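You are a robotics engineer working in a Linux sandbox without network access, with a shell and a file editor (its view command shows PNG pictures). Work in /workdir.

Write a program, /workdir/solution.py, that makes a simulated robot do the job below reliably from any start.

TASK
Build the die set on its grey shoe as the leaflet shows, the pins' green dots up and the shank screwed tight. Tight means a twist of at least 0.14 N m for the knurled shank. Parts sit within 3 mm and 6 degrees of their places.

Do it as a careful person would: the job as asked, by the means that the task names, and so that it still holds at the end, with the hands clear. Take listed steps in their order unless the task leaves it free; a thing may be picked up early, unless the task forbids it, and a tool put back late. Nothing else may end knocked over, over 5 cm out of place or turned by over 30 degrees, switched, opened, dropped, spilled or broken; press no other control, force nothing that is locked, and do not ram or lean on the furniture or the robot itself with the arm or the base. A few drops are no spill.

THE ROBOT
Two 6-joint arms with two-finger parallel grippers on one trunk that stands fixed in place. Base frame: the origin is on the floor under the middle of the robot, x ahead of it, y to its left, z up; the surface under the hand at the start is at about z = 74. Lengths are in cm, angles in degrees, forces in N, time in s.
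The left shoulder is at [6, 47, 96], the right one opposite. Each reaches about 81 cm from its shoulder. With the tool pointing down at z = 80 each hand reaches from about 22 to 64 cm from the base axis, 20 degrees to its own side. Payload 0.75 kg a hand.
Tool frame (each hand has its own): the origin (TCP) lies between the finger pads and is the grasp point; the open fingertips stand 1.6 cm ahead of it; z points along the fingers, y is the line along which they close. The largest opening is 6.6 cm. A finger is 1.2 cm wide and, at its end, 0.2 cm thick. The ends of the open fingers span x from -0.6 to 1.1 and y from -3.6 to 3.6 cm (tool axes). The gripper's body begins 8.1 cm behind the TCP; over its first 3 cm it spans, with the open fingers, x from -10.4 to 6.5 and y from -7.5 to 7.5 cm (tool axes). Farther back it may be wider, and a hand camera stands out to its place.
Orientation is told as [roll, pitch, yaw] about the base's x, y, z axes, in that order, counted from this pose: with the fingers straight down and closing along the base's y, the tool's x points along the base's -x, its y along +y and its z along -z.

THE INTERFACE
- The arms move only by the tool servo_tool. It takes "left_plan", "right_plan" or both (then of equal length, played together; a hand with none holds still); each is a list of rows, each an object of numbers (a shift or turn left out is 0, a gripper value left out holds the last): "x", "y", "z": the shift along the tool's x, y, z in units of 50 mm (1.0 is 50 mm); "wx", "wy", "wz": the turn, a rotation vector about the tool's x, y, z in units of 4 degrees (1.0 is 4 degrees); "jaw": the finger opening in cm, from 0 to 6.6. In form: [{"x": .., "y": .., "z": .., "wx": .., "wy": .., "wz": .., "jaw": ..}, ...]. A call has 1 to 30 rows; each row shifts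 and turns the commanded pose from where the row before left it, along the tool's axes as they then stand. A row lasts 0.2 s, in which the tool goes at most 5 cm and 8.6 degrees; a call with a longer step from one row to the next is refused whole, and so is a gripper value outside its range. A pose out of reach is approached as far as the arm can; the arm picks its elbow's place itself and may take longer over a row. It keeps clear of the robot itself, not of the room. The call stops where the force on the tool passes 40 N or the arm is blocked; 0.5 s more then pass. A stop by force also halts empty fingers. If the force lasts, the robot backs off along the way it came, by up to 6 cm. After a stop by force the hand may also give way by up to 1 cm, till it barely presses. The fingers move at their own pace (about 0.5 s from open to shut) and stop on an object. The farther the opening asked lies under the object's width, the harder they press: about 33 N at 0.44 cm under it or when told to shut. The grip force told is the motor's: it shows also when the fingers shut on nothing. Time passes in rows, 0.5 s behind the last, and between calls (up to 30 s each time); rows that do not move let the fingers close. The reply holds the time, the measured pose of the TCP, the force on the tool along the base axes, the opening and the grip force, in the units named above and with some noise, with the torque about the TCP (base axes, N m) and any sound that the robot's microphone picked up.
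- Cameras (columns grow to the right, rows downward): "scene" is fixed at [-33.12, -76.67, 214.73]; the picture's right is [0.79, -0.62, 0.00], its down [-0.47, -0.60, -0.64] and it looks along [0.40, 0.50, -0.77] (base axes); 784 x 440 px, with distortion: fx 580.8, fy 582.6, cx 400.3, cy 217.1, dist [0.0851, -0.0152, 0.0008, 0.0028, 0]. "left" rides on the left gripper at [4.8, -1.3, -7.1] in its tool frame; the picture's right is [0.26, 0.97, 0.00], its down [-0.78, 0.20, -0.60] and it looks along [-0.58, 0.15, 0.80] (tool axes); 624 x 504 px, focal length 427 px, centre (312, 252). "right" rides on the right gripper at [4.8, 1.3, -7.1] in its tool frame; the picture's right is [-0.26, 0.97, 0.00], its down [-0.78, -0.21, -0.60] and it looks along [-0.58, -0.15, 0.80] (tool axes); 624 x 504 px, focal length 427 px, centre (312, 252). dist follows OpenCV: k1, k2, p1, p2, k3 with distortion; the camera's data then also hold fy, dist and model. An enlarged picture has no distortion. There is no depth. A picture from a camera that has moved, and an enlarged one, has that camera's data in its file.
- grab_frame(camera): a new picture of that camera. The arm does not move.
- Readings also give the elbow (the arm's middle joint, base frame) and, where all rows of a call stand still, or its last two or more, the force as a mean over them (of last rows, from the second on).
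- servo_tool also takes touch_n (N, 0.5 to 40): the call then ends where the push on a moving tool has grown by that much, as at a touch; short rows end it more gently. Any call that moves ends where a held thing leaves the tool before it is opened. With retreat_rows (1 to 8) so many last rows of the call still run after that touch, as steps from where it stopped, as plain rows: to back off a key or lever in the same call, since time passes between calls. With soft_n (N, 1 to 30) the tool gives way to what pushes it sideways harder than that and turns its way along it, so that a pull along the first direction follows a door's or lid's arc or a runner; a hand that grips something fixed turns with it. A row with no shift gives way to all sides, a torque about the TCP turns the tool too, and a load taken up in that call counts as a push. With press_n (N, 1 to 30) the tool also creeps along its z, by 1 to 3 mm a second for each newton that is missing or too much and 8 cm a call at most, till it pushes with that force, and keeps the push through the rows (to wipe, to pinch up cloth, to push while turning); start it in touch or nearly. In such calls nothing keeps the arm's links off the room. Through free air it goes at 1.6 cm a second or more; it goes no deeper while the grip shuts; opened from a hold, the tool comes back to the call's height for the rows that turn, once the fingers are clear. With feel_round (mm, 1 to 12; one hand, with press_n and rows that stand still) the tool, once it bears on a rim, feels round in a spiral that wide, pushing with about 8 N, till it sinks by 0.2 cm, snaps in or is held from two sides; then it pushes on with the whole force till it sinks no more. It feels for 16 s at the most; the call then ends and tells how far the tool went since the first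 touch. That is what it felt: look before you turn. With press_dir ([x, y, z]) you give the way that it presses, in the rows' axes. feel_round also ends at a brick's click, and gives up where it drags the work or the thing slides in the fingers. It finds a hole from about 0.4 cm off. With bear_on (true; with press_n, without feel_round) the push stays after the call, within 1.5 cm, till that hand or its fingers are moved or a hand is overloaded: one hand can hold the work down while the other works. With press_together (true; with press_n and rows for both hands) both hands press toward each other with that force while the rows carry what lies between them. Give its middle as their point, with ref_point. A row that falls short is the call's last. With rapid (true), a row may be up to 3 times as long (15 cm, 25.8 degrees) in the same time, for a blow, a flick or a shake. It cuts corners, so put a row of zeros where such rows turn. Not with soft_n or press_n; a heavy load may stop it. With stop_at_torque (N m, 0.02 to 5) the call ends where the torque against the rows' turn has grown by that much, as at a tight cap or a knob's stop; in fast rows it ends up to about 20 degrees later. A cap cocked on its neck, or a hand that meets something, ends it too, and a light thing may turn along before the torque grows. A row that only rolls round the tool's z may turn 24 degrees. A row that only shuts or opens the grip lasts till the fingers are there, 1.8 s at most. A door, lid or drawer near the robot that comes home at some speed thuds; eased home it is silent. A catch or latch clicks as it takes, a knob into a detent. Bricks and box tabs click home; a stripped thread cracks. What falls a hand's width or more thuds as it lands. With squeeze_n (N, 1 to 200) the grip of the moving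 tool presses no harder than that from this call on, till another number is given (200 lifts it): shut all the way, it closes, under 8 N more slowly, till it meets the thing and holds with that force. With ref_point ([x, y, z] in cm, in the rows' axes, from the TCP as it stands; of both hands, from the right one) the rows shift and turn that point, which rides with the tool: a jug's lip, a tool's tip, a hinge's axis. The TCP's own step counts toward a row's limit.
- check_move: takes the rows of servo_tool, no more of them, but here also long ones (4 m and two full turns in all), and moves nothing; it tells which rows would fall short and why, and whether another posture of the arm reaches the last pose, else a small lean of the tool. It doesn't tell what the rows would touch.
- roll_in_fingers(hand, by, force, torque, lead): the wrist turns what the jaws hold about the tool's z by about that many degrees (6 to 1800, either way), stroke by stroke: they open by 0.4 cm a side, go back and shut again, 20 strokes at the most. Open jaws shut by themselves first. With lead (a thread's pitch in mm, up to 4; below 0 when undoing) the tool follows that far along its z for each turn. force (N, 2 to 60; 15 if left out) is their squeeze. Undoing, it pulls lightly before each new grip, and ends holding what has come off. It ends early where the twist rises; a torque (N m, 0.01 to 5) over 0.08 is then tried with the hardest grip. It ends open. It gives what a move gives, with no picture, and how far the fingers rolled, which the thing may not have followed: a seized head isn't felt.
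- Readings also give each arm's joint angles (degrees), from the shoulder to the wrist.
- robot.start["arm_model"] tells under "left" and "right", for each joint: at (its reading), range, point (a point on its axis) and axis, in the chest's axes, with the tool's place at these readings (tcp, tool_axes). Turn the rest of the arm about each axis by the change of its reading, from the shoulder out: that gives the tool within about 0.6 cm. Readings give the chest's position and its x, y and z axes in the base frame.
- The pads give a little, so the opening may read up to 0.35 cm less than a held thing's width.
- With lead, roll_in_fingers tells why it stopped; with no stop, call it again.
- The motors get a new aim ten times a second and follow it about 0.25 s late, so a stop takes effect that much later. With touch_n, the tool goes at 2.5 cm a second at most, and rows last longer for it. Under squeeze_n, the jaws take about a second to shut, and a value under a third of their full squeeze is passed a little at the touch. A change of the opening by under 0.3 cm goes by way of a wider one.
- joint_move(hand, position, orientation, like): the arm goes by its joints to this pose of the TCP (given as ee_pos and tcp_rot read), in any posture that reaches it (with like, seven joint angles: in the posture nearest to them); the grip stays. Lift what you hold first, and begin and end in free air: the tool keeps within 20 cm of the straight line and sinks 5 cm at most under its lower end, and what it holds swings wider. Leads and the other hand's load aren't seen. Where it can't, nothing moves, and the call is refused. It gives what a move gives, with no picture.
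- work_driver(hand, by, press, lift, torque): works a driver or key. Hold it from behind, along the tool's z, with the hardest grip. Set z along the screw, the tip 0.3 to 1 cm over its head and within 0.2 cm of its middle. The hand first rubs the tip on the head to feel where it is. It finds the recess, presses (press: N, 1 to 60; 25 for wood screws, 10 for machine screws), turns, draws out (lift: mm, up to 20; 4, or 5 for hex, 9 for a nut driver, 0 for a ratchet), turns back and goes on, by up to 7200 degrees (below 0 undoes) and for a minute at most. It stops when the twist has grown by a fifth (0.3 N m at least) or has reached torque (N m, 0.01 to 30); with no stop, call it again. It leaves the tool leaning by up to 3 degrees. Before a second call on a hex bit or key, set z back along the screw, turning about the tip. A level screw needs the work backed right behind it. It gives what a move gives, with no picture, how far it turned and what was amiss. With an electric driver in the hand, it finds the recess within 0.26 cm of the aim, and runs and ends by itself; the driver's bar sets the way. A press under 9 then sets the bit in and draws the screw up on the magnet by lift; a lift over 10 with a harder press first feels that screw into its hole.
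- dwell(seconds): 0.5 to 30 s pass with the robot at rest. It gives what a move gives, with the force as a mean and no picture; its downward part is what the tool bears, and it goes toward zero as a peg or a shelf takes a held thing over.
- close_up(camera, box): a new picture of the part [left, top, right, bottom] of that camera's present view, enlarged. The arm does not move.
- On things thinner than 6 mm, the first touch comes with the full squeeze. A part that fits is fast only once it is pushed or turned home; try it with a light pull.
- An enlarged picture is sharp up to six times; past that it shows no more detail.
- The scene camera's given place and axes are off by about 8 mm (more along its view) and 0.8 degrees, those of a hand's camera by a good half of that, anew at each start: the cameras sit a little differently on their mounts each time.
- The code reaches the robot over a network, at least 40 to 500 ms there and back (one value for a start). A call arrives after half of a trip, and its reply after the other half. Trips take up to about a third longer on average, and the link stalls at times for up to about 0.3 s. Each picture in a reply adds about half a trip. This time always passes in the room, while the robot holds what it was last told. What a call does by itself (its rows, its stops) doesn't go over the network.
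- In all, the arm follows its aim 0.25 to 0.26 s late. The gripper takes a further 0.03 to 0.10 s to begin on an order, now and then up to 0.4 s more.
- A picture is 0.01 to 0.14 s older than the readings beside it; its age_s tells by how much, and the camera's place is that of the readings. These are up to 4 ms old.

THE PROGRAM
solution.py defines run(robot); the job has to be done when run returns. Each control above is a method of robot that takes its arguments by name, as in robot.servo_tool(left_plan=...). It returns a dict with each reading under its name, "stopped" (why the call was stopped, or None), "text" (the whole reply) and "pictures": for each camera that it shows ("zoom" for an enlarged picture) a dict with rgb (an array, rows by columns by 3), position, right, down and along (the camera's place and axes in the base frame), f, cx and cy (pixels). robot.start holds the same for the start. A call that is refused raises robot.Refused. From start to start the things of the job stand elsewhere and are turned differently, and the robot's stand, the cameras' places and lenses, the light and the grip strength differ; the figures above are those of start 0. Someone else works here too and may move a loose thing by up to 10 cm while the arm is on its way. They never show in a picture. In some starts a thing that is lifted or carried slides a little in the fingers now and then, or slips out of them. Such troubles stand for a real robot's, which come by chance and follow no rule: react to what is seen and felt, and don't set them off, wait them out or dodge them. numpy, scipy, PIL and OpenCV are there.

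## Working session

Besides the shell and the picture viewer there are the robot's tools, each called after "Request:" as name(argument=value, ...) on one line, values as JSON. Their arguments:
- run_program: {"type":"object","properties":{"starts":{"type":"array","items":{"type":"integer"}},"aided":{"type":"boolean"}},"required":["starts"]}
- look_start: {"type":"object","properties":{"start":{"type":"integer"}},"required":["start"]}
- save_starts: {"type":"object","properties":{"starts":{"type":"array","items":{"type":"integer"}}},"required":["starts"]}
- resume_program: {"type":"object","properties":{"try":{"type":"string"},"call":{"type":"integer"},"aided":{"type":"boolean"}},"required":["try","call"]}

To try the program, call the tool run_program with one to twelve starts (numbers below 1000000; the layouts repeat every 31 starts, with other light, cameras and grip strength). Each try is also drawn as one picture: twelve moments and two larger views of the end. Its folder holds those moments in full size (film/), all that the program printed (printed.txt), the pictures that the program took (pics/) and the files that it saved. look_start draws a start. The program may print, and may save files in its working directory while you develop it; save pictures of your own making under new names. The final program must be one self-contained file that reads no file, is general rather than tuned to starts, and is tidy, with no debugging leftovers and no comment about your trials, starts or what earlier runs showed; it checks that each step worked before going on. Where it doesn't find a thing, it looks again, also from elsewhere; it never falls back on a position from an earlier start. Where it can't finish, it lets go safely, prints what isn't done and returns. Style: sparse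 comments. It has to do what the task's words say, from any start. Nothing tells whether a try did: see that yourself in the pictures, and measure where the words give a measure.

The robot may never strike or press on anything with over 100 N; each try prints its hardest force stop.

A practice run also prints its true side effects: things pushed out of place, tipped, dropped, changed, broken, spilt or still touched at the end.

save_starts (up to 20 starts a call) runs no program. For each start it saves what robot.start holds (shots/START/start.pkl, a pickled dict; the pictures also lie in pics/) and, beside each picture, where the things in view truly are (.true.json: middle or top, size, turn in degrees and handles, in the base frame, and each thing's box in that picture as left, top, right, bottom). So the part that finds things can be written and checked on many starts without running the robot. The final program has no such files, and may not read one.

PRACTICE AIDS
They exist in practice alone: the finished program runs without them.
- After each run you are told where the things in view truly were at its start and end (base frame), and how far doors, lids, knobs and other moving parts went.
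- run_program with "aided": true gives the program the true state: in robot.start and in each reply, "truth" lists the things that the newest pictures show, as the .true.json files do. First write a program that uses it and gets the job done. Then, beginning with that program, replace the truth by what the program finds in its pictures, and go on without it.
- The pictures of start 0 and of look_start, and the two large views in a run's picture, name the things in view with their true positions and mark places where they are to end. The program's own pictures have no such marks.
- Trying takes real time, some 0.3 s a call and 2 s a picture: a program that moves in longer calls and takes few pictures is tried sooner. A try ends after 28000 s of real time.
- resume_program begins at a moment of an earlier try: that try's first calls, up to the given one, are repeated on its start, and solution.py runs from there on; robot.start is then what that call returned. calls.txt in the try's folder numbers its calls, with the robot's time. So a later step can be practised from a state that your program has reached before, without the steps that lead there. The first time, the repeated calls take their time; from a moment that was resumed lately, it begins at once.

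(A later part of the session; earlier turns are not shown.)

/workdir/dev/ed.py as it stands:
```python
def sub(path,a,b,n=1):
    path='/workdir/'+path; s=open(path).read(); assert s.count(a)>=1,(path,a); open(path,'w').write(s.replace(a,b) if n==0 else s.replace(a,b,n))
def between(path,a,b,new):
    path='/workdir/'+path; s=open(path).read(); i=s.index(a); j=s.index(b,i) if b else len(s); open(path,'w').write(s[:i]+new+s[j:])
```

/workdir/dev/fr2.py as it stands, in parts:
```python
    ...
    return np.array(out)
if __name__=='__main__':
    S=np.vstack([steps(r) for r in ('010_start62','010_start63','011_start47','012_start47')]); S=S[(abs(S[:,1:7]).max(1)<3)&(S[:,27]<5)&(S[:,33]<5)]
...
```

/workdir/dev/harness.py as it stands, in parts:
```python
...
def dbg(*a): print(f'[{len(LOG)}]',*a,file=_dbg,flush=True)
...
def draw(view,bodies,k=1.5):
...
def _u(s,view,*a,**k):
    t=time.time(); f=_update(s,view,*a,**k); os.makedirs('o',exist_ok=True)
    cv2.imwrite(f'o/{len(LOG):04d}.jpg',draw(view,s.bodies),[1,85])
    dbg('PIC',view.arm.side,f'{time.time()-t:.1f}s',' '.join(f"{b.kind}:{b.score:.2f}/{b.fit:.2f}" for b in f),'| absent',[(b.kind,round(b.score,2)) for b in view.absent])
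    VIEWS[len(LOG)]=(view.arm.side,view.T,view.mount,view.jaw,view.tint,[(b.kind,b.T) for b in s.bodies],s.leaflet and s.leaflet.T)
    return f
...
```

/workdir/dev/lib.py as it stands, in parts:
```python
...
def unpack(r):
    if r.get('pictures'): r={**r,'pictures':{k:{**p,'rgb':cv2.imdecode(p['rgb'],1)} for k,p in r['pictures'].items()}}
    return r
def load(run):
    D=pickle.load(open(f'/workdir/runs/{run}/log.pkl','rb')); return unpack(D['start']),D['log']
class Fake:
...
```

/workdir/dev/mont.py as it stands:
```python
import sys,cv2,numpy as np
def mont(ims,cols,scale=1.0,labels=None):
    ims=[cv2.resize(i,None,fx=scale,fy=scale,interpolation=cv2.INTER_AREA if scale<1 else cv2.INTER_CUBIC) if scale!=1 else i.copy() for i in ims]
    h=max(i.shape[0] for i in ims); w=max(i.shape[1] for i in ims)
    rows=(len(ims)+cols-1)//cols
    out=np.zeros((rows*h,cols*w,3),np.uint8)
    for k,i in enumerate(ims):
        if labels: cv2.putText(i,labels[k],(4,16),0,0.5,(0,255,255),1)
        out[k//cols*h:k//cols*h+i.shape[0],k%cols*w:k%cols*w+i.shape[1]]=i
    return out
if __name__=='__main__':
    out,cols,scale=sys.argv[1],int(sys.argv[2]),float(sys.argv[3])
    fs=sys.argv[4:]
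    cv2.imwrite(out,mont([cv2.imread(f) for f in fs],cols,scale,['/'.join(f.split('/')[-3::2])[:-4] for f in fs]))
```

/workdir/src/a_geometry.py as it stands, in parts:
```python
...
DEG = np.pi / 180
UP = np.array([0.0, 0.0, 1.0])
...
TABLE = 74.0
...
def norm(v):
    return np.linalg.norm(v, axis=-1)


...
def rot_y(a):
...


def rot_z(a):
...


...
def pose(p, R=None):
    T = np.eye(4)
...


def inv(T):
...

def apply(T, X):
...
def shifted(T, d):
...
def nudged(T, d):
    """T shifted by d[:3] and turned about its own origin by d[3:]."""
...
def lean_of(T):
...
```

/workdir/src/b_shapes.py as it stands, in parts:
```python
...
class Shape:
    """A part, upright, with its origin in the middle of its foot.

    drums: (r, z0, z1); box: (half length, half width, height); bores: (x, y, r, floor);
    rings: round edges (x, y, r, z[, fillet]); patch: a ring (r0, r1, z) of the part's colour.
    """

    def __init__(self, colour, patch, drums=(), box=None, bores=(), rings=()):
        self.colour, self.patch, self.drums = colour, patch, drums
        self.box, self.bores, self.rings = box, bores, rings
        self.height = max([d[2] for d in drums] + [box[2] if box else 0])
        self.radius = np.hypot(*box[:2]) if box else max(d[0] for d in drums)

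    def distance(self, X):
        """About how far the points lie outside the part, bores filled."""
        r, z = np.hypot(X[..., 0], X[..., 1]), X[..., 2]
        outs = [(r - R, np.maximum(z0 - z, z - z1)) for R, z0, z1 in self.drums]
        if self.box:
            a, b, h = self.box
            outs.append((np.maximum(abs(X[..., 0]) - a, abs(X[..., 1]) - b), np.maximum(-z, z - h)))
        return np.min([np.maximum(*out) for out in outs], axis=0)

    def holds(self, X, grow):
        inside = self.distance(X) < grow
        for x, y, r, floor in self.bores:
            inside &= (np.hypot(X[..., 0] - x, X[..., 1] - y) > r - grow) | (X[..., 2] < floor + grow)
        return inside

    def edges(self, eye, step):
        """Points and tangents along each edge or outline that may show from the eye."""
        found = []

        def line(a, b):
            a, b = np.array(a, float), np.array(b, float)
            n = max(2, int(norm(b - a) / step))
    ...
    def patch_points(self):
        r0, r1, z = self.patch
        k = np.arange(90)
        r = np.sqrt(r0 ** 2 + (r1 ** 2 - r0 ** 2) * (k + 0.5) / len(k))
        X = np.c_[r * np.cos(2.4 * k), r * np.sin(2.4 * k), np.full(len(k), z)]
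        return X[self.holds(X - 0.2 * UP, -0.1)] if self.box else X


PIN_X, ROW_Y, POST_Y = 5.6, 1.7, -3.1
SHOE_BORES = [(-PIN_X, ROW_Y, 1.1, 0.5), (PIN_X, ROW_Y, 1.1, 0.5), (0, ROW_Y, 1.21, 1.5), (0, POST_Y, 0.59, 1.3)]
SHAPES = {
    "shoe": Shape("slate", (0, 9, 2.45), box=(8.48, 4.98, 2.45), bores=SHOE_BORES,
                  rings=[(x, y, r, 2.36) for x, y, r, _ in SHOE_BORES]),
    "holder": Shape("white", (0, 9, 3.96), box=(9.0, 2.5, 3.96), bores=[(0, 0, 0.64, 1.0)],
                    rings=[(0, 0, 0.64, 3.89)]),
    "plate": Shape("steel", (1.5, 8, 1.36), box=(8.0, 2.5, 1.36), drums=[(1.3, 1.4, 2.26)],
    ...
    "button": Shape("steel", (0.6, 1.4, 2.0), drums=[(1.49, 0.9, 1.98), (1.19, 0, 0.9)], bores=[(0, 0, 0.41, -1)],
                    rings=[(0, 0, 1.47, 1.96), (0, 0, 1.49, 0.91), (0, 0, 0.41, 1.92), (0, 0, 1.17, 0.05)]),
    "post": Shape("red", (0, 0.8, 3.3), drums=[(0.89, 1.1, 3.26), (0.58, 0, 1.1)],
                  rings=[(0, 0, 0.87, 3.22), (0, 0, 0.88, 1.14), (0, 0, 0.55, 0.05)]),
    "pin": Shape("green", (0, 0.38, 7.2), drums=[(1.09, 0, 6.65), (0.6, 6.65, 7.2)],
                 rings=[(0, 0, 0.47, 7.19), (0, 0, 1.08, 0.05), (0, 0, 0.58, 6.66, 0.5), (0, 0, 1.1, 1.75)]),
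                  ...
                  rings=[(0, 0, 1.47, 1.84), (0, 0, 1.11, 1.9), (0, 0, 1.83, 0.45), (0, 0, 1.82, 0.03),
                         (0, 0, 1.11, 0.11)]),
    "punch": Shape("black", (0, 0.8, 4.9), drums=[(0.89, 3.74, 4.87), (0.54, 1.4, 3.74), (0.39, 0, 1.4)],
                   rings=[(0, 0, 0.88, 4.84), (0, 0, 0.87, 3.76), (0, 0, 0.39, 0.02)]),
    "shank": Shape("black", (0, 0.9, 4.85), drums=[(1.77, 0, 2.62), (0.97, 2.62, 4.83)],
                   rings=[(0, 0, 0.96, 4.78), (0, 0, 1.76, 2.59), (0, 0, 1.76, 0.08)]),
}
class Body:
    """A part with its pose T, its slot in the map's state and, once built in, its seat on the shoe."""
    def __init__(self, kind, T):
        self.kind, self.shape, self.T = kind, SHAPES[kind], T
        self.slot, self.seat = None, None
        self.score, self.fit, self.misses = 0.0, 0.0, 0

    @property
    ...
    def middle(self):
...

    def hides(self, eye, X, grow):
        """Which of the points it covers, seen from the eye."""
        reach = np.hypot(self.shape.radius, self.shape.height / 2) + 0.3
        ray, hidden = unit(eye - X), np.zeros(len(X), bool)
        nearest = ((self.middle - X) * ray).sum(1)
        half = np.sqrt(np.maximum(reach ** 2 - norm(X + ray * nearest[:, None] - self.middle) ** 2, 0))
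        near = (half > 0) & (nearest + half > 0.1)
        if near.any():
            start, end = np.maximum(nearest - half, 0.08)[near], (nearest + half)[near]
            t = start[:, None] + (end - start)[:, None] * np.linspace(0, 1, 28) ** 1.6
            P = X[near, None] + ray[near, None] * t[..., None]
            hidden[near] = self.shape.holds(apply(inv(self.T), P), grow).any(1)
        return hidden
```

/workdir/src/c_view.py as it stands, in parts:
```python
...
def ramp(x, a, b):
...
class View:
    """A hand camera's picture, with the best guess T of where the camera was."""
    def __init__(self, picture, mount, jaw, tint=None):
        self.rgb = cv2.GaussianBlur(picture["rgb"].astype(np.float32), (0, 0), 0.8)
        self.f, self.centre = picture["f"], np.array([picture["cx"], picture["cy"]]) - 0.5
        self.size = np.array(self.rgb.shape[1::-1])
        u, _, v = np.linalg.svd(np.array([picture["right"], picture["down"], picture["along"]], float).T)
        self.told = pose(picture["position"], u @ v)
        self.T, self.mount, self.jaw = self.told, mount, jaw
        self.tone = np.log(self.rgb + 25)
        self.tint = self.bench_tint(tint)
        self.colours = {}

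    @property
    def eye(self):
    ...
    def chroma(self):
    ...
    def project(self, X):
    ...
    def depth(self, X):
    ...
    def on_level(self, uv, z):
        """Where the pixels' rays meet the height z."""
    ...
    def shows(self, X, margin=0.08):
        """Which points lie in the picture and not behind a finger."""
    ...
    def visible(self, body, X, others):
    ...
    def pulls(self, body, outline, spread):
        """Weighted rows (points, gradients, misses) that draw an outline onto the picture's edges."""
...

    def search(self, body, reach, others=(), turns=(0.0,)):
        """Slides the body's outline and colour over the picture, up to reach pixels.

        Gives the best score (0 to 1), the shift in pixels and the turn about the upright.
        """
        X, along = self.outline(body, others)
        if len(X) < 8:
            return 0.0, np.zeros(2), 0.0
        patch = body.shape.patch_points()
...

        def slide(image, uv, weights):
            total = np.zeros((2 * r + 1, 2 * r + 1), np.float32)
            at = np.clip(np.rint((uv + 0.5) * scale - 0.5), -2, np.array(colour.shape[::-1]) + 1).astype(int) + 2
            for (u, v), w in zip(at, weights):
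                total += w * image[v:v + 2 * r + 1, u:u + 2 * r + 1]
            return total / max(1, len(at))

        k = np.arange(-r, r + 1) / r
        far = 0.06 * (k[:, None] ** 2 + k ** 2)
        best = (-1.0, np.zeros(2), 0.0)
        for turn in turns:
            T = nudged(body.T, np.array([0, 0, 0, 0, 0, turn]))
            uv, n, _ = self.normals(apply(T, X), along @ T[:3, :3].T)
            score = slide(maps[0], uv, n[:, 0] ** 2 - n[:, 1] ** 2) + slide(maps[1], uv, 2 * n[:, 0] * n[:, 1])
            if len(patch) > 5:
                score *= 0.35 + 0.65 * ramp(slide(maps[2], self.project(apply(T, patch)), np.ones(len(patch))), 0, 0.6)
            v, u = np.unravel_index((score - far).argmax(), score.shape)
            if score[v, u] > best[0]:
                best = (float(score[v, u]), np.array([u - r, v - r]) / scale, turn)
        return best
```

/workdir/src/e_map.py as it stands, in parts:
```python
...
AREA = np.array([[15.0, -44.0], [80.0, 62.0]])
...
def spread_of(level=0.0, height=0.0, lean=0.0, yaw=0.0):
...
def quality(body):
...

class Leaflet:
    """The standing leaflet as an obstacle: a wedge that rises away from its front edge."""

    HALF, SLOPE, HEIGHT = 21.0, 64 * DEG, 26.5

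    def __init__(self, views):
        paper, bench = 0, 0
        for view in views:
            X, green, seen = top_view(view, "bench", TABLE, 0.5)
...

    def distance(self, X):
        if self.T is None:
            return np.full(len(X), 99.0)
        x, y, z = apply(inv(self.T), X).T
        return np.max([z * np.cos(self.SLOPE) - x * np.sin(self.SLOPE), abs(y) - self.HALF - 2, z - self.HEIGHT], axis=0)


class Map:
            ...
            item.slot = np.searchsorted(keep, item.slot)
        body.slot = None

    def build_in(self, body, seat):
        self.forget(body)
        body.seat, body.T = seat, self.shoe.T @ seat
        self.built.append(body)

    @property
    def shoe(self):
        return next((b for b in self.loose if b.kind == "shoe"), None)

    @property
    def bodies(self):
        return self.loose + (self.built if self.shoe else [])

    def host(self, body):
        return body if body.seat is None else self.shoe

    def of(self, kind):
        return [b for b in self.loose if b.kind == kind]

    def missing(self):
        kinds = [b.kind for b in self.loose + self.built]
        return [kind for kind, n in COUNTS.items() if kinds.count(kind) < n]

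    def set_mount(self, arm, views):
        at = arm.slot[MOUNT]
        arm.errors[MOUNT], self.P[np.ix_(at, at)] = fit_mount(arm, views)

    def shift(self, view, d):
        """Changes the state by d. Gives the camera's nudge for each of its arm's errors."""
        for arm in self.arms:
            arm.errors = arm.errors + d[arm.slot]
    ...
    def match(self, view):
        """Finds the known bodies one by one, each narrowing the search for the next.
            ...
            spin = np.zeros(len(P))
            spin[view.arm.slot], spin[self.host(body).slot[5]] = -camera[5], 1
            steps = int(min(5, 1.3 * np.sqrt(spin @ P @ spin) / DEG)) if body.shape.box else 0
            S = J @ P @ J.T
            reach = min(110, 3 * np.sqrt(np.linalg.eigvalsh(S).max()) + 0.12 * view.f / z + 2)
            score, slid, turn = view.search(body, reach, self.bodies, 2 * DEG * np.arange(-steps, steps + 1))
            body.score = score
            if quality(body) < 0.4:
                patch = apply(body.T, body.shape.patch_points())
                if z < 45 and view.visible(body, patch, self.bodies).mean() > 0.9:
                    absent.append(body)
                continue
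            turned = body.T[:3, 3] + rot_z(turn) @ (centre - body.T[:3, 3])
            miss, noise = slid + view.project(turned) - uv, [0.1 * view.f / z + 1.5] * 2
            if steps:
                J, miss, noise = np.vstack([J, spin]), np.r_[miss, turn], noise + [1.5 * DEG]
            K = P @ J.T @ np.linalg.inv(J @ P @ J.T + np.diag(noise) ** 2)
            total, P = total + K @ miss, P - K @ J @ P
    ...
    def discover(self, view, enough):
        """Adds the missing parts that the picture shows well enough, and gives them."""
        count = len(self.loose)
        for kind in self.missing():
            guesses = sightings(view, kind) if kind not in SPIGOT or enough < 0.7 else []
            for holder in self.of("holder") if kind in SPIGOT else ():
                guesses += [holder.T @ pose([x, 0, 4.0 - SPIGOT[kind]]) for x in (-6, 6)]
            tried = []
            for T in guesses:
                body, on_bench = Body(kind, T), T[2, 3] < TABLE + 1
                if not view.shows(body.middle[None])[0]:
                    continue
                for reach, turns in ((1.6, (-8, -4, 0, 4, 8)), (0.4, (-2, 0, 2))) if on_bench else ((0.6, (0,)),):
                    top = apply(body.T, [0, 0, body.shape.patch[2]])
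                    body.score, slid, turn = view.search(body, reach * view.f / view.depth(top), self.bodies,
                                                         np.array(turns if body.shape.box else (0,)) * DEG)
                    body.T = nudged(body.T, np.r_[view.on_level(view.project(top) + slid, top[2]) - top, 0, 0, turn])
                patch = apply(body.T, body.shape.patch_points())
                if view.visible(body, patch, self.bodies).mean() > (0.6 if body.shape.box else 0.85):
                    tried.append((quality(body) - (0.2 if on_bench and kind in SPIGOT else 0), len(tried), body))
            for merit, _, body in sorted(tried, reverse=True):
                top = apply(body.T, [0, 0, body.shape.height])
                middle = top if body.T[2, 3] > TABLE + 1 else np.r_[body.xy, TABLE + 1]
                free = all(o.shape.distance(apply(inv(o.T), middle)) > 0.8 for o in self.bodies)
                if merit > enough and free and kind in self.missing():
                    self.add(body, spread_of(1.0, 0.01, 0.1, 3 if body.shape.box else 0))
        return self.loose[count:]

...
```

```bash
cd /workdir; for s in 104 105 106 107; do echo "#### $s"; dev/d start$s | grep -E "DROP|TROUBLE|STOPPED|drop at|CRASH" | cut -c1-150 | sed -z 's/\(drop at [0-9]* [0-9]*\)\n\[[0-9]*\] DROP/\1/g'; done
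```

```text
#### 104
[35] drop at 2 13 bush [30.28 47.72] [42.1 20.59] [('bush', [28.2, 48.1, 75.0], 0)]
[53] drop at 6 10 spring [51.72 24.31] [42.1 20.6] [('spring', [49.2, 22.9, 75.7], 90)]
[74] drop at 8 10 punch [22.2 6.85] [42.02 15.01] [('punch', [42.4, 15.7, 77.9], 0)]
[98] drop at 15 16 post [31.18 -13.71] [37.25 15.] [('post', [36.4, 17.5, 77.4], 90)]
[120] drop at 11 12 shank [50.1 7.39] [42.03 14.98] [('spring', [50.2, 31.9, 75.7], 90), ('punch', [52.5, 21.6, 74.7], 83), ('shank', [30.0, 10.4, 76.4], 0)]
[151] drop at 12 13 spring [51.03 34.74] [41.96 9.38] [('spring', [43.0, 9.8, 77.6], 0)]
[173] drop at 8 13 bush [37.99 35.94] [41.99 9.38] [('bush', [40.8, 18.5, 77.5], 0)]
[193] drop at 1 9 pin [49.45 18.71] [42.03 20.57] [('spring', [50.6, 36.6, 75.7], 90), ('pin', [51.2, 27.2, 75.1], 90), ('punch', [60.4, 18.2, 74.7], 83)]
[221] drop at 3 14 pin [41.3 -3.59] [41.98 9.38] [('pin', [39.3, 1.4, 75.1], 90)]
[248] drop at 6 11 button [30.89 -1.47] [42. 15.02] [('button', [37.5, 8.5, 77.5], 0)]
[272] drop at 9 16 plate [48.86 -15.49] [27. 12.] [('plate', [34.2, 2.6, 79.5], 3)]
#### 105
[37] drop at 7 13 spring [47.23 -0.8] [41.58 10.25] [('spring', [45.2, 3.9, 75.1], 0), ('spring', [29.7, 32.1, 75.1], 0)]
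[55] drop at 1 12 button [28.52 -2.36] [41.58 15.84] [('button', [28.6, -2.8, 78.1], 0)]
[78] drop at 5 10 punch [23.67 5.16] [41.57 15.82] [('punch', [23.9, 7.1, 74.7], 83)]
[99] drop at 5 13 bush [49.62 35.88] [41.54 10.21] [('bush', [47.3, 27.6, 75.0], 0)]
[116] drop at 2 8 pin [43.27 31.5] [41.57 21.4] [('pin', [27.7, 53.1, 75.1], 90)]
[141] drop at 12 17 post [28.62 -14.33] [36.85 15.8] [('post', [33.9, 7.6, 74.9], 90)]
[165] drop at 4 11 pin [52.35 14.84] [41.6 10.2] [('pin', [27.7, 53.1, 75.1], 90), ('pin', [54.4, 10.9, 75.1], 90)]
[191] drop at 3 14 shank [54.23 6.56] [41.57 15.81] [('pin', [27.7, 53.1, 75.1], 90), ('shank', [52.7, 7.6, 76.4], 0)]
[214] drop at 9 16 plate [42.54 -18.12] [27. 12.] [('plate', [32.5, 3.6, 79.1], 17)]
#### 106
[34] drop at 5 11 bush [54.86 18.44] [42.47 15.77] [('bush', [50.7, 17.8, 75.0], 0)]
[48] drop at 10 13 spring [37.8 46.55] [42.45 15.78] [('spring', [42.2, 22.8, 75.1], 0)]
[69] TROUBLE the post cannot be held there
[92] drop at 6 7 punch [49.86 14.54] [42.46 10.17] [('punch', [41.7, 10.1, 77.9], 0)]
[112] drop at 3 11 pin [27.93 24.07] [42.49 15.63] [('pin', [30.0, 16.4, 75.1], 90)]
[132] drop at 8 13 shank [23.19 2.52] [42.59 10.03] [('shank', [35.6, 7.9, 78.9], 0)]
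[153] drop at 3 9 pin [49.9 -4.81] [42.63 4.4] [('pin', [45.2, -6.1, 75.1], 90)]
[176] drop at 10 11 spring [52.29 1.2] [42.65 4.37] [('spring', [42.3, 5.0, 77.6], 0)]
[204] drop at 2 12 bush [30.48 10.96] [42.61 4.41] [('bush', [29.8, 11.4, 75.0], 0)]
[225] drop at 8 11 button [31.94 -13.94] [29. -2.] [('button', [29.7, -0.1, 75.0], 0)]
[243] drop at 2 19 plate [61.29 -17.59] [29. 0.] [('plate', [60.2, -16.8, 75.1], 0)]
#### 107
[34] drop at 1 7 bush [56.71 25.97] [51.92 15.65] [('bush', [56.1, 26.2, 75.0], 0)]
[57] drop at 6 13 button [35.45 -9.83] [51.9 10.06] [('button', [44.1, -1.9, 75.5], 90)]
[80] TROUBLE the post has slipped out of the hand
[81] STOPPED stopped in row 1 (right hand): the held thing left the tool; the commanded pose is now the measured one
[96] drop at 6 14
[97] STOPPED stopped in row 3 (left hand): the force on the tool passed its limit at 40 N (the readings are from after the stop); the commanded pose i
[97] drop at 13 27 pin [61.27 8.8] [55. 28.] [('pin', [61.1, 24.7, 75.1], 90)]
[121] drop at 5 10 spring [35.33 0.99] [51.89 15.67] [('spring', [35.7, 11.9, 75.1], 180)]
[148] drop at 2 12 shank [51.03 -2.96] [33. 0.] [('shank', [54.0, -1.6, 75.7], 110)]
[178] TROUBLE the hand does not get to the pin
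[191] drop at 11 14
[192] STOPPED stopped in row 8 (left hand): the held thing left the tool; the commanded pose is now the measured one
[192] TROUBLE the bush has slipped out of the hand
[192] drop at 4 6
[194] drop at 4 8
[195] drop at 2 4
[197] drop at 1 4
[198] CRASH Traceback (most recent call last):
 rows=k[arm.side+'_plan']; j=rng.integers(1,len(rows)); rows[j]['jaw']=min(6.6,arm.jaw+.6); dbg('drop at',j,len(rows)); return call(name,**k)
```

```bash
cd /workdir
cat > dev/shots.py <<'E'
from lib import *
import re
def shots(runs=('021_start104','021_start105','021_start106','021_start107')):
    out=[]
    for run in runs:
        D=pickle.load(open(f'/workdir/runs/{run}/log.pkl','rb')); cur=None
        for l in open(f'/workdir/runs/{run}/dbg.txt'):
            m=re.match(r'\[(\d+)\] SHOT (\w+) (\[.*\]) (\S+) (\S+)',l)
            if not m: continue
            i=int(m[1]); c=eval(m[3])
            if cur is None or cur['c']!=c: cur=dict(run=run,kind=m[2],c=c,tilt=float(m[4]),yaw=float(m[5]),views=[]); out.append(cur)
            if i in D['views'] and not any(v.n==i for v in cur['views']): cur['views'].append(view_of(D,i))
    return [o for o in out if o['views']]
def view_of(D,i):
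    side,T,mount,jaw,tint,bodies,leaf=D['views'][i]
    v=View(unpack(D['log'][i-1][2])['pictures'][side],mount,jaw,tint); v.T=T; v.n=i; v.bodies=[Body(k,T) for k,T in bodies]; v.leaf=leaf
    return v
if __name__=='__main__':
    ims=[]
    for s in shots():
        for v in s['views'][1:]:
            uv=v.project(np.array(s['c'])); r=int(5.5*v.f/v.depth(np.array(s['c'])))*(2 if s['kind']=='plate' else 1)
            im=cv2.getRectSubPix(np.clip(v.rgb,0,255).astype(np.uint8),(2*r,2*r),tuple(map(float,uv)))[...,::-1]
            im=cv2.resize(im,(200,200)); cv2.putText(im,f"{s['run'][-3:]}/{v.n} {s['kind']}",(2,12),0,.45,(0,255,255),1); ims.append(im)
    cv2.imwrite('v/a.png',mont(ims,8,1)); print(len(ims))
E
python3 dev/shots.py
```

```text
55
```

View /workdir/v/a.png

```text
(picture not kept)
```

```bash
cd /workdir && cp -r src /tmp/src_020 && cd dev && python3 - <<'E'
from ed import *
B='src/b_shapes.py'
between(B,'    drums: (r, z0, z1); box','    def distance(','''    drums: (r, z0, z1); box: (half length, half width, height); bores: (x, y, r, floor);
    rings: round edges (x, y, r, z[, fillet]); patch: a ring (r0, r1, z) of the part's colour;
    flank: the first drum's colour; lying: by how many degrees the part leans when it lies on its side.
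    """

    def __init__(self, colour, patch, drums=(), box=None, bores=(), rings=(), flank=None, lying=90):
        self.colour, self.patch, self.drums = colour, patch, drums
        self.box, self.bores, self.rings = box, bores, rings
        self.flank, self.lying = flank or colour, lying
        self.height = max([d[2] for d in drums] + [box[2] if box else 0])
        self.radius = np.hypot(*box[:2]) if box else max(d[0] for d in drums)
        self.span = np.hypot(self.radius, self.height / 2)
        hull = [(r * np.cos(a), r * np.sin(a), z) for r, z0, z1 in drums
                for z in np.linspace(z0, z1, 2 + int(z1 - z0) // 2) for a in np.arange(12) * 30 * DEG]
        if box:
            hull += itertools.product(np.linspace(-box[0], box[0], 9), (-box[1], 0, box[1]), (0, box[2]))
        self.hull = np.array(hull)

    def resting(self, xy, level=TABLE, lean=0.0, yaw=0.0):
        """Its pose with the middle over xy and the lowest point on that level."""
        R = rot_z(yaw) @ rot_y(lean)
        return pose([*(xy - R[:2, 2] * self.height / 2), level - (self.hull @ R[2]).min()], R)

''')
sub(B,'''        return X[self.holds(X - 0.2 * UP, -0.1)] if self.box else X
''','''        return X[self.holds(X - 0.2 * UP, -0.1)] if self.box else X

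    def flank_points(self):
        r, z0, z1 = self.drums[0]
        k = np.arange(90)
        return np.c_[r * np.cos(2.4 * k), r * np.sin(2.4 * k), z0 + (z1 - z0) * (k + 0.5) / len(k)]
''')
sub(B,'(0, 0, 0.41, 1.92), (0, 0, 1.17, 0.05)]),','(0, 0, 0.41, 1.92), (0, 0, 1.17, 0.05),\n                           (0, 0, 0.41, 0.02)]),')
sub(B,'drums=[(1.09, 0, 6.65), (0.6, 6.65, 7.2)],','drums=[(1.09, 0, 6.65), (0.6, 6.65, 7.2)], flank="steel",')
sub(B,'(0, 0, 1.11, 0.11)]),','(0, 0, 1.11, 0.11)], lying=103.5),')
sub(B,'(0, 0, 0.39, 0.02)]),','(0, 0, 0.39, 0.02)], lying=82.5),')
sub(B,'(0, 0, 1.76, 0.08)]),','(0, 0, 1.76, 0.08), (0, 0, 1.45, 0)], lying=110),')
sub(B,'''        self.score, self.fit, self.misses = 0.0, 0.0, 0
''','''        self.score, self.fit, self.misses, self.checked = 0.0, 0.0, 0, False
''')
sub(B,'''    def hides(self, eye, X, grow):''','''    @property
    def hull(self):
        return apply(self.T, self.shape.hull)

    def finish(self):
        """The colour by which it is known as it stands or lies, and points of it that have that colour."""
        if lean_of(self.T) < 35 * DEG or self.shape.box:
            return self.shape.colour, self.shape.patch_points()
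        return self.shape.flank, self.shape.flank_points()

    def distance(self, X):
        return self.shape.distance(apply(inv(self.T), X))

    def turned(self, angle):
        """Its pose after a turn about the upright through its middle."""
        return pose(self.middle, rot_z(angle)) @ shifted(self.T, -self.middle)

    def hides(self, eye, X, grow):''')
sub(B,'reach = np.hypot(self.shape.radius, self.shape.height / 2) + 0.3','reach = self.shape.span + 0.3')
C='src/c_view.py'
sub(C,"        self.colours = {}\n\n","        self.colours, self.grains = {}, {}\n\n")
between(C,'    def search(','        def slide(','''    def grain(self, scale):
        """The picture's edges at that scale, as the cosine and sine of twice their angle."""
        if scale not in self.grains:
            tone = cv2.resize(self.tone, None, fx=scale, fy=scale, interpolation=cv2.INTER_AREA)
            gx, gy = (cv2.Sobel(tone, cv2.CV_32F, i, 1 - i) / 8 for i in (1, 0))
            xx, yy, xy = (gx * gx).mean(2), (gy * gy).mean(2), (gx * gy).mean(2)
            self.grains[scale] = [(xx - yy) / (xx + yy + 6e-4), 2 * xy / (xx + yy + 6e-4)]
        return self.grains[scale]

    def search(self, body, reach, others=(), turns=(0.0,), detail=None):
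        """Slides the body's outline and colour over the picture, up to reach pixels, at detail pixels a cm.

        Gives the best score (0 to 1), the shift in pixels and the turn about the upright.
        """
        X, along = self.outline(body, others)
        if len(X) < 8:
            return 0.0, np.zeros(2), 0.0
        finish, patch = body.finish()
        patch = patch[self.visible(body, apply(body.T, patch), others)]
        detail = detail or (7 if body.shape.box else 13)
        scale = min(1.0, 0.05 * max(1, round(20 * detail * self.depth(body.middle) / self.f)))
        colour = cv2.resize(self.colour(finish), None, fx=scale, fy=scale, interpolation=cv2.INTER_AREA)
        r = int(reach * scale) + 1
        maps = [np.pad(m, r + 2) for m in self.grain(scale) + [colour]]

''')
sub(C,"T = nudged(body.T, np.array([0, 0, 0, 0, 0, turn]))","T = body.turned(turn)")
M='src/e_map.py'
sub(M,'''class Leaflet:''','''def strangers(view, kind, known, leaflet):
    """Pixels round which the picture has the part's colour and edges that no known body explains."""
    uv = np.dstack(np.meshgrid(*(np.arange(1.5, n, 4) for n in view.size)))
    X = view.on_level(uv.reshape(-1, 2), TABLE + 1)
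    free = view.shows(X, 0.3) & (X[:, :2] > AREA[0]).all(1) & (X[:, :2] < AREA[1]).all(1)
    free &= (leaflet.distance(X) > 0.5) & (view.depth(X) < 60)
    for body in (b for b in known if not b.shape.box):
        free[free] = ~body.hides(view.eye, view.on_level(uv.reshape(-1, 2)[free], TABLE - 0.3), 0.3)
    free = free.reshape(uv.shape[:2]).astype(np.float32)
    for body in (b for b in known if b.shape.box):
        for P in apply(body.T, view.outline(body)[0]):
            cv2.circle(free, tuple(int(u / 4) for u in view.project(P)), int(0.1 * view.f / view.depth(P)) + 1, 0, -1)
    edges, colour = (cv2.GaussianBlur(cv2.resize(m, free.shape[::-1], interpolation=cv2.INTER_AREA) * free, (0, 0), 4)
                     for m in (ramp(np.hypot(*view.grain(1.0)), 0.25, 0.6), view.colour(SHAPES[kind].flank)))
    score, found = edges * np.sqrt(colour), []
    while len(found) < 3 and score.max() > 0.015:
        found.append(uv[np.unravel_index(score.argmax(), score.shape)])
        score[norm(uv - found[-1]) < 50] = 0
    return found


def fit_alone(view, body, known):
    """Draws one body's outline onto the picture's edges, with the camera taken as known."""
    stiffness, total = np.diag(spread_of(1.0, 0.5, 8, 15) ** -2.0), np.zeros(6)
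    for spread in (7, 5, 4, 3, 2, 1.5):
        outline = view.outline(body, known)
        if len(outline[0]) < 10:
            return
        X, G, miss, body.fit = view.pulls(body, outline, spread)
        J = np.c_[G, np.cross(X - body.middle, G)]
        d = np.linalg.solve(J.T @ J + stiffness, J.T @ miss - stiffness @ total)
        body.T, total = nudged(pose(body.middle), d) @ shifted(body.T, -body.middle), total + d


def identify(view, kind, uv, known):
    """The part, standing, leaning or lying on whatever is there, that best explains the picture round a pixel."""
    shape, levels = SHAPES[kind], [TABLE]
    for other in known:
        top = apply(other.T, [0, 0, other.shape.patch[2]])[2]
        under = view.on_level(uv, top + min(shape.radius, shape.height / 2)) * [1, 1, 0] + (top - 0.7) * UP
        if other.distance(under) < 0.7 * shape.span and min(abs(top - z) for z in levels) > 0.9:
            levels.append(top)
    leans = (0, 15) if shape.box else (shape.lying, 25, 65, 115) if len(levels) > 1 else (shape.lying,)
    attitudes = list(itertools.product(leans, range(0, 360, 30))) + ([] if shape.box else [(0, 0), (180, 0)])

    def merit(body):
        lean = lean_of(body.T) / DEG
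        propped = ramp(min(lean, abs(lean - shape.lying), 180 - lean), 5, 15)
        return (body.score - 0.1 - 0.06 * propped) * np.sqrt(len(view.outline(body, known)[0]))

    tried = []
    for level, (lean, yaw) in itertools.product(levels, attitudes):
        body = Body(kind, shape.resting(np.zeros(2), level, lean * DEG, yaw * DEG))
        body.T = shifted(body.T, view.on_level(uv, body.middle[2]) - body.middle)
        reach = max(2.0, 0.8 * shape.span) * view.f / max(8.0, view.depth(body.middle))
        body.score, slid, turn = view.search(body, reach, (), np.arange(-12, 13, 6) * DEG, min(10, 26 / shape.span))
        body.T = shifted(body.turned(turn), view.on_level(uv + slid, body.middle[2]) - body.middle)
        tried.append(body)
    best = sorted(sorted(tried, key=lambda b: b.score)[-30:], key=merit)[-10:]
    for body in best:
        fit_alone(view, body, known)
        sunk = -min([o.distance(body.middle) for o in known if o.shape.box] + [body.hull[:, 2].min() - TABLE])
        body.score = view.search(body, 0, known, detail=None if shape.box else 18)[0] * ramp(sunk, 1.2, 0.4)
    return max(best, key=merit)


class Leaflet:''')
sub(M,"patch = apply(body.T, body.shape.patch_points())\n                if z < 45","patch = apply(body.T, body.finish()[1])\n                if z < 45")
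sub(M,"view.visible(body, patch, self.bodies).mean() > 0.9:","view.visible(body, patch, self.bodies).mean() > (0.9 if lean_of(body.T) < 0.6 else 0.35):")
sub(M,"o.shape.distance(apply(inv(o.T), middle))","o.distance(middle)")
E
cat > t_ident.py <<'E'
from shots import *
ims=[]; far=len(sys.argv)>1
def leaf(v):
    L=Leaflet.__new__(Leaflet); L.T=v.leaf; return L
for s in shots():
    c=np.array(s['c'])
    for v in (s['views'][:1] if far else s['views'][1:]):
        t=time.time(); known=[b for b in v.bodies]
        if far:
            S=strangers(v,s['kind'],known,leaf(v)); R=[identify(v,s['kind'],u,known) for u in S]
            print(s['run'][-3:],v.n,s['kind'],s['tilt'],[f"{norm(u-v.project(c)):.0f}px q{quality(b):.2f} e{norm(b.middle-c):.1f} t{lean_of(b.T)/DEG:.0f}" for u,b in zip(S,R)],f'{time.time()-t:.1f}s')
            if not R: continue
            b=max(R,key=quality)
        else:
            b=identify(v,s['kind'],v.project(c)+[15,-10],known)
        im=draw(v,[b],1,known); uv=v.project(c); r=int(5*v.f/v.depth(c))*(2 if s['kind']=='plate' else 1)
        cv2.circle(im,tuple(int(x) for x in v.project(apply(b.T,[0,0,b.shape.height]))),5,(0,255,255),-1)
        im=cv2.resize(cv2.getRectSubPix(im,(2*r,2*r),tuple(map(float,uv))),(200,200),interpolation=cv2.INTER_AREA)
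        cv2.putText(im,f"{v.n} q{quality(b):.2f} e{norm(b.middle-c):.1f} t{lean_of(b.T)/DEG:.0f}/{s['tilt']:.0f}",(2,12),0,.42,(0,255,255),1); ims.append(im)
cv2.imwrite('v/b.png' if far else 'v/a.png',mont(ims,8,1))
E
cd .. && (python3 dev/t_ident.py far > /tmp/far.txt 2>&1 &) ; time python3 dev/t_ident.py; sleep 20; cat /tmp/far.txt
```

```text
104 59 spring 90.0 ['8px q0.98 e0.5 t92', '57px q0.57 e7.2 t94', '52px q0.75 e1.7 t84'] 2.1s
104 80 punch 0.0 ['123px q0.22 e9.5 t87', '5px q0.95 e1.6 t23', '142px q0.42 e8.6 t85'] 2.4s
104 104 post 90.0 ['0px q0.78 e0.5 t90'] 1.0s
104 126 spring 90.0 ['13px q0.98 e0.5 t91'] 0.4s
104 132 punch 83.0 ['18px q0.67 e0.3 t80', '143px q0.35 e11.0 t85', '179px q1.35 e11.1 t19'] 1.9s
104 157 spring 0.0 ['275px q1.05 e21.8 t88', '10px q1.11 e0.6 t2', '233px q0.26 e20.1 t87'] 2.1s
104 179 bush 0.0 ['9px q1.05 e0.6 t0', '60px q0.25 e2.5 t107', '42px q0.79 e0.9 t115'] 4.5s
104 199 spring 90.0 ['8px q1.04 e0.4 t89', '43px q0.51 e0.8 t91', '54px q0.65 e1.0 t89'] 1.0s
104 205 pin 90.0 ['199px q0.65 e15.5 t179', '20px q0.59 e0.6 t94', '315px q0.97 e17.1 t178'] 1.8s
104 227 pin 90.0 ['29px q0.47 e0.8 t88', '23px q0.50 e0.8 t91', '203px q1.43 e10.0 t23'] 1.7s
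104 254 button 0.0 ['291px q0.28 e23.2 t92', '135px q0.64 e9.5 t178', '3px q1.39 e0.7 t10'] 4.4s
104 278 plate 3.0 ['58px q1.23 e0.5 t4', '8px q1.23 e0.5 t4', '84px q1.23 e0.5 t4'] 5.7s
105 61 button 0.0 ['13px q1.11 e0.7 t0', '182px q0.26 e12.4 t96', '228px q0.57 e15.1 t83'] 4.4s
105 84 punch 83.0 ['30px q0.59 e0.7 t82', '115px q0.35 e8.9 t93', '118px q0.21 e5.7 t86'] 1.1s
105 122 pin 90.0 ['21px q0.50 e0.6 t89', '34px q0.51 e0.4 t87', '287px q1.29 e18.4 t4'] 1.4s
105 147 post 90.0 ['9px q0.69 e0.4 t90'] 0.5s
105 171 pin 90.0 ['17px q0.59 e1.0 t92', '36px q0.46 e2.6 t180', '184px q1.26 e13.9 t96'] 1.3s
105 177 pin 90.0 ['19px q0.50 e1.0 t88', '31px q0.49 e3.2 t176', '204px q1.12 e12.8 t175'] 2.7s
105 197 pin 90.0 ['14px q0.51 e0.8 t91', '42px q0.63 e1.1 t92', '183px q1.20 e13.9 t96'] 1.2s
105 220 plate 17.0 ['7px q0.80 e1.4 t7', '108px q0.46 e8.3 t5', '74px q0.69 e1.9 t13'] 6.5s
106 98 punch 0.0 ['189px q1.02 e14.5 t86', '16px q1.22 e2.6 t25', '142px q1.24 e5.2 t25'] 4.0s
106 118 pin 90.0 ['24px q0.62 e5.8 t176', '27px q0.54 e0.7 t92', '183px q0.29 e12.6 t88'] 3.1s
106 138 shank 0.0 ['19px q1.22 e1.0 t1', '273px q0.52 e17.5 t107', '204px q0.37 e15.8 t175'] 3.4s
106 159 pin 90.0 ['16px q0.37 e0.3 t88', '39px q0.34 e0.3 t90', '202px q0.78 e24.8 t92'] 1.6s
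106 182 spring 0.0 ['241px q1.19 e17.5 t1', '24px q0.99 e0.9 t179', '200px q0.57 e15.8 t29'] 4.9s
107 63 button 90.0 ['6px q0.44 e0.4 t91', '291px q0.89 e17.5 t103', '310px q0.99 e19.2 t103'] 1.5s
107 103 pin 90.0 ['35px q0.57 e0.5 t90', '18px q0.44 e0.2 t90', '153px q0.92 e12.6 t91'] 1.7s
107 127 spring 180.0 ['4px q0.89 e0.5 t179'] 0.7s
107 154 shank 110.0 ['27px q1.20 e0.6 t110', '27px q1.20 e0.6 t110', '185px q0.46 e10.9 t115'] 1.9s
real	1m23.839s
user	1m20.634s
sys	0m2.245s
```

View /workdir/v/a.png

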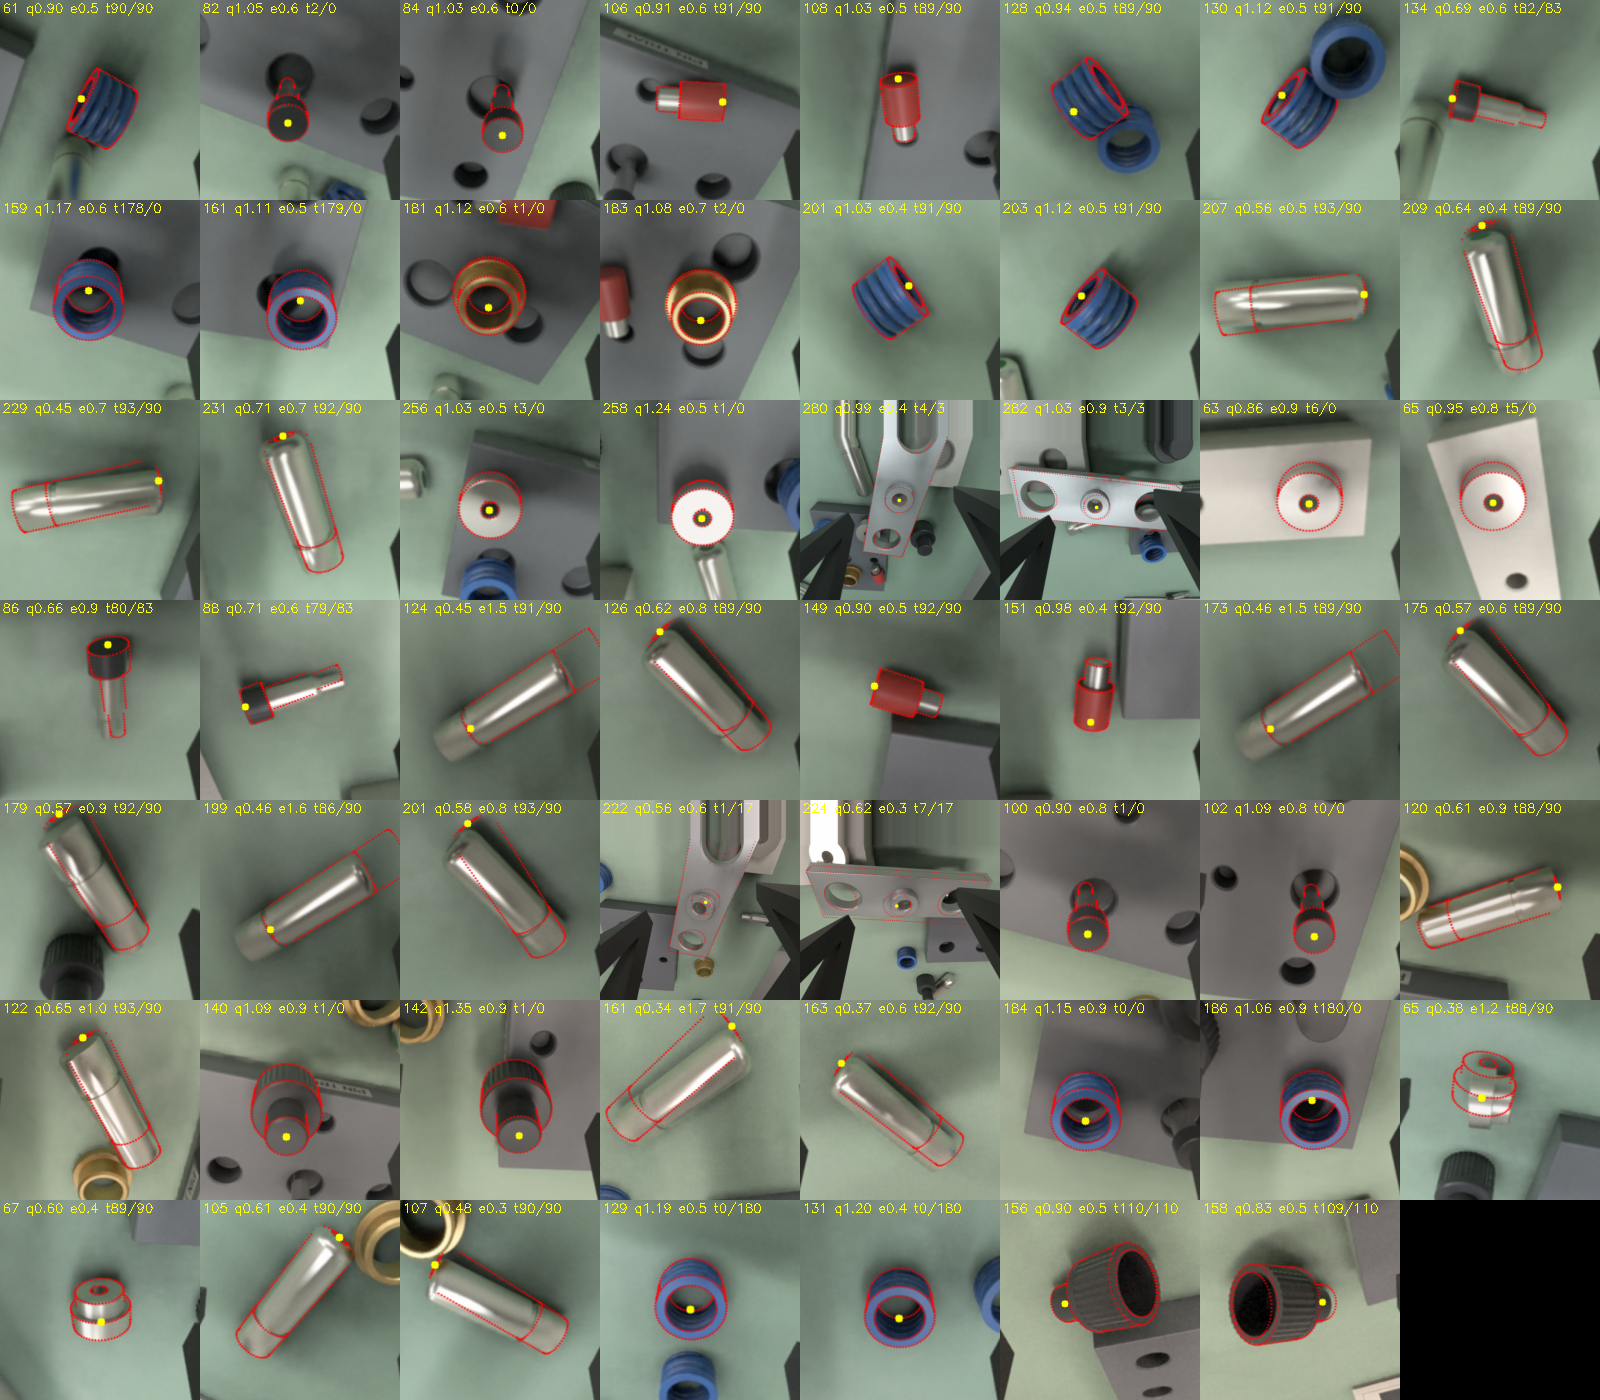

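```bash
cd /workdir && cat > dev/t3.py <<'E'
from shots import *
ims=[]
for s in shots():
    c=np.array(s['c'])
    for v in s['views']:
        if (s['run'][-3:],v.n) in (('104',207),('104',209),('105',124),('105',201),('106',120),('106',161),('107',65),('107',107),('105',86),('107',67)):
            uv=v.project(c); r=int(5*v.f/v.depth(c)); a,b,l=(v.chroma()-v.tint).transpose(2,0,1)
            g=np.hypot(*v.grain(0.7)); g=cv2.resize(g,tuple(v.size))
            for m in (v.rgb[...,::-1],np.dstack([(a+b+.15)*330]*3),np.dstack([g*255]*3)):
                ims.append(cv2.resize(cv2.getRectSubPix(np.clip(m,0,255).astype(np.uint8),(2*r,2*r),tuple(map(float,uv))),(240,240)))
cv2.imwrite('v/a.png',mont(ims,6,1))
ims=[]
for s in shots():
    v=s['views'][0]
    if (s['run'][-3:],v.n) in (('104',132),('104',227),('105',122),('105',171),('106',98),('107',63)):
        L=Leaflet.__new__(Leaflet); L.T=v.leaf
        S=strangers(v,s['kind'],v.bodies,L); im=draw(v,[identify(v,s['kind'],u,v.bodies) for u in S],1,v.bodies)
        for u in S: cv2.circle(im,tuple(int(x) for x in u),8,(0,255,255),2)
        ims.append(im)
cv2.imwrite('v/b.png',mont(ims,3,.7))
E
python3 dev/t3.py
```

```text
(no output)
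```

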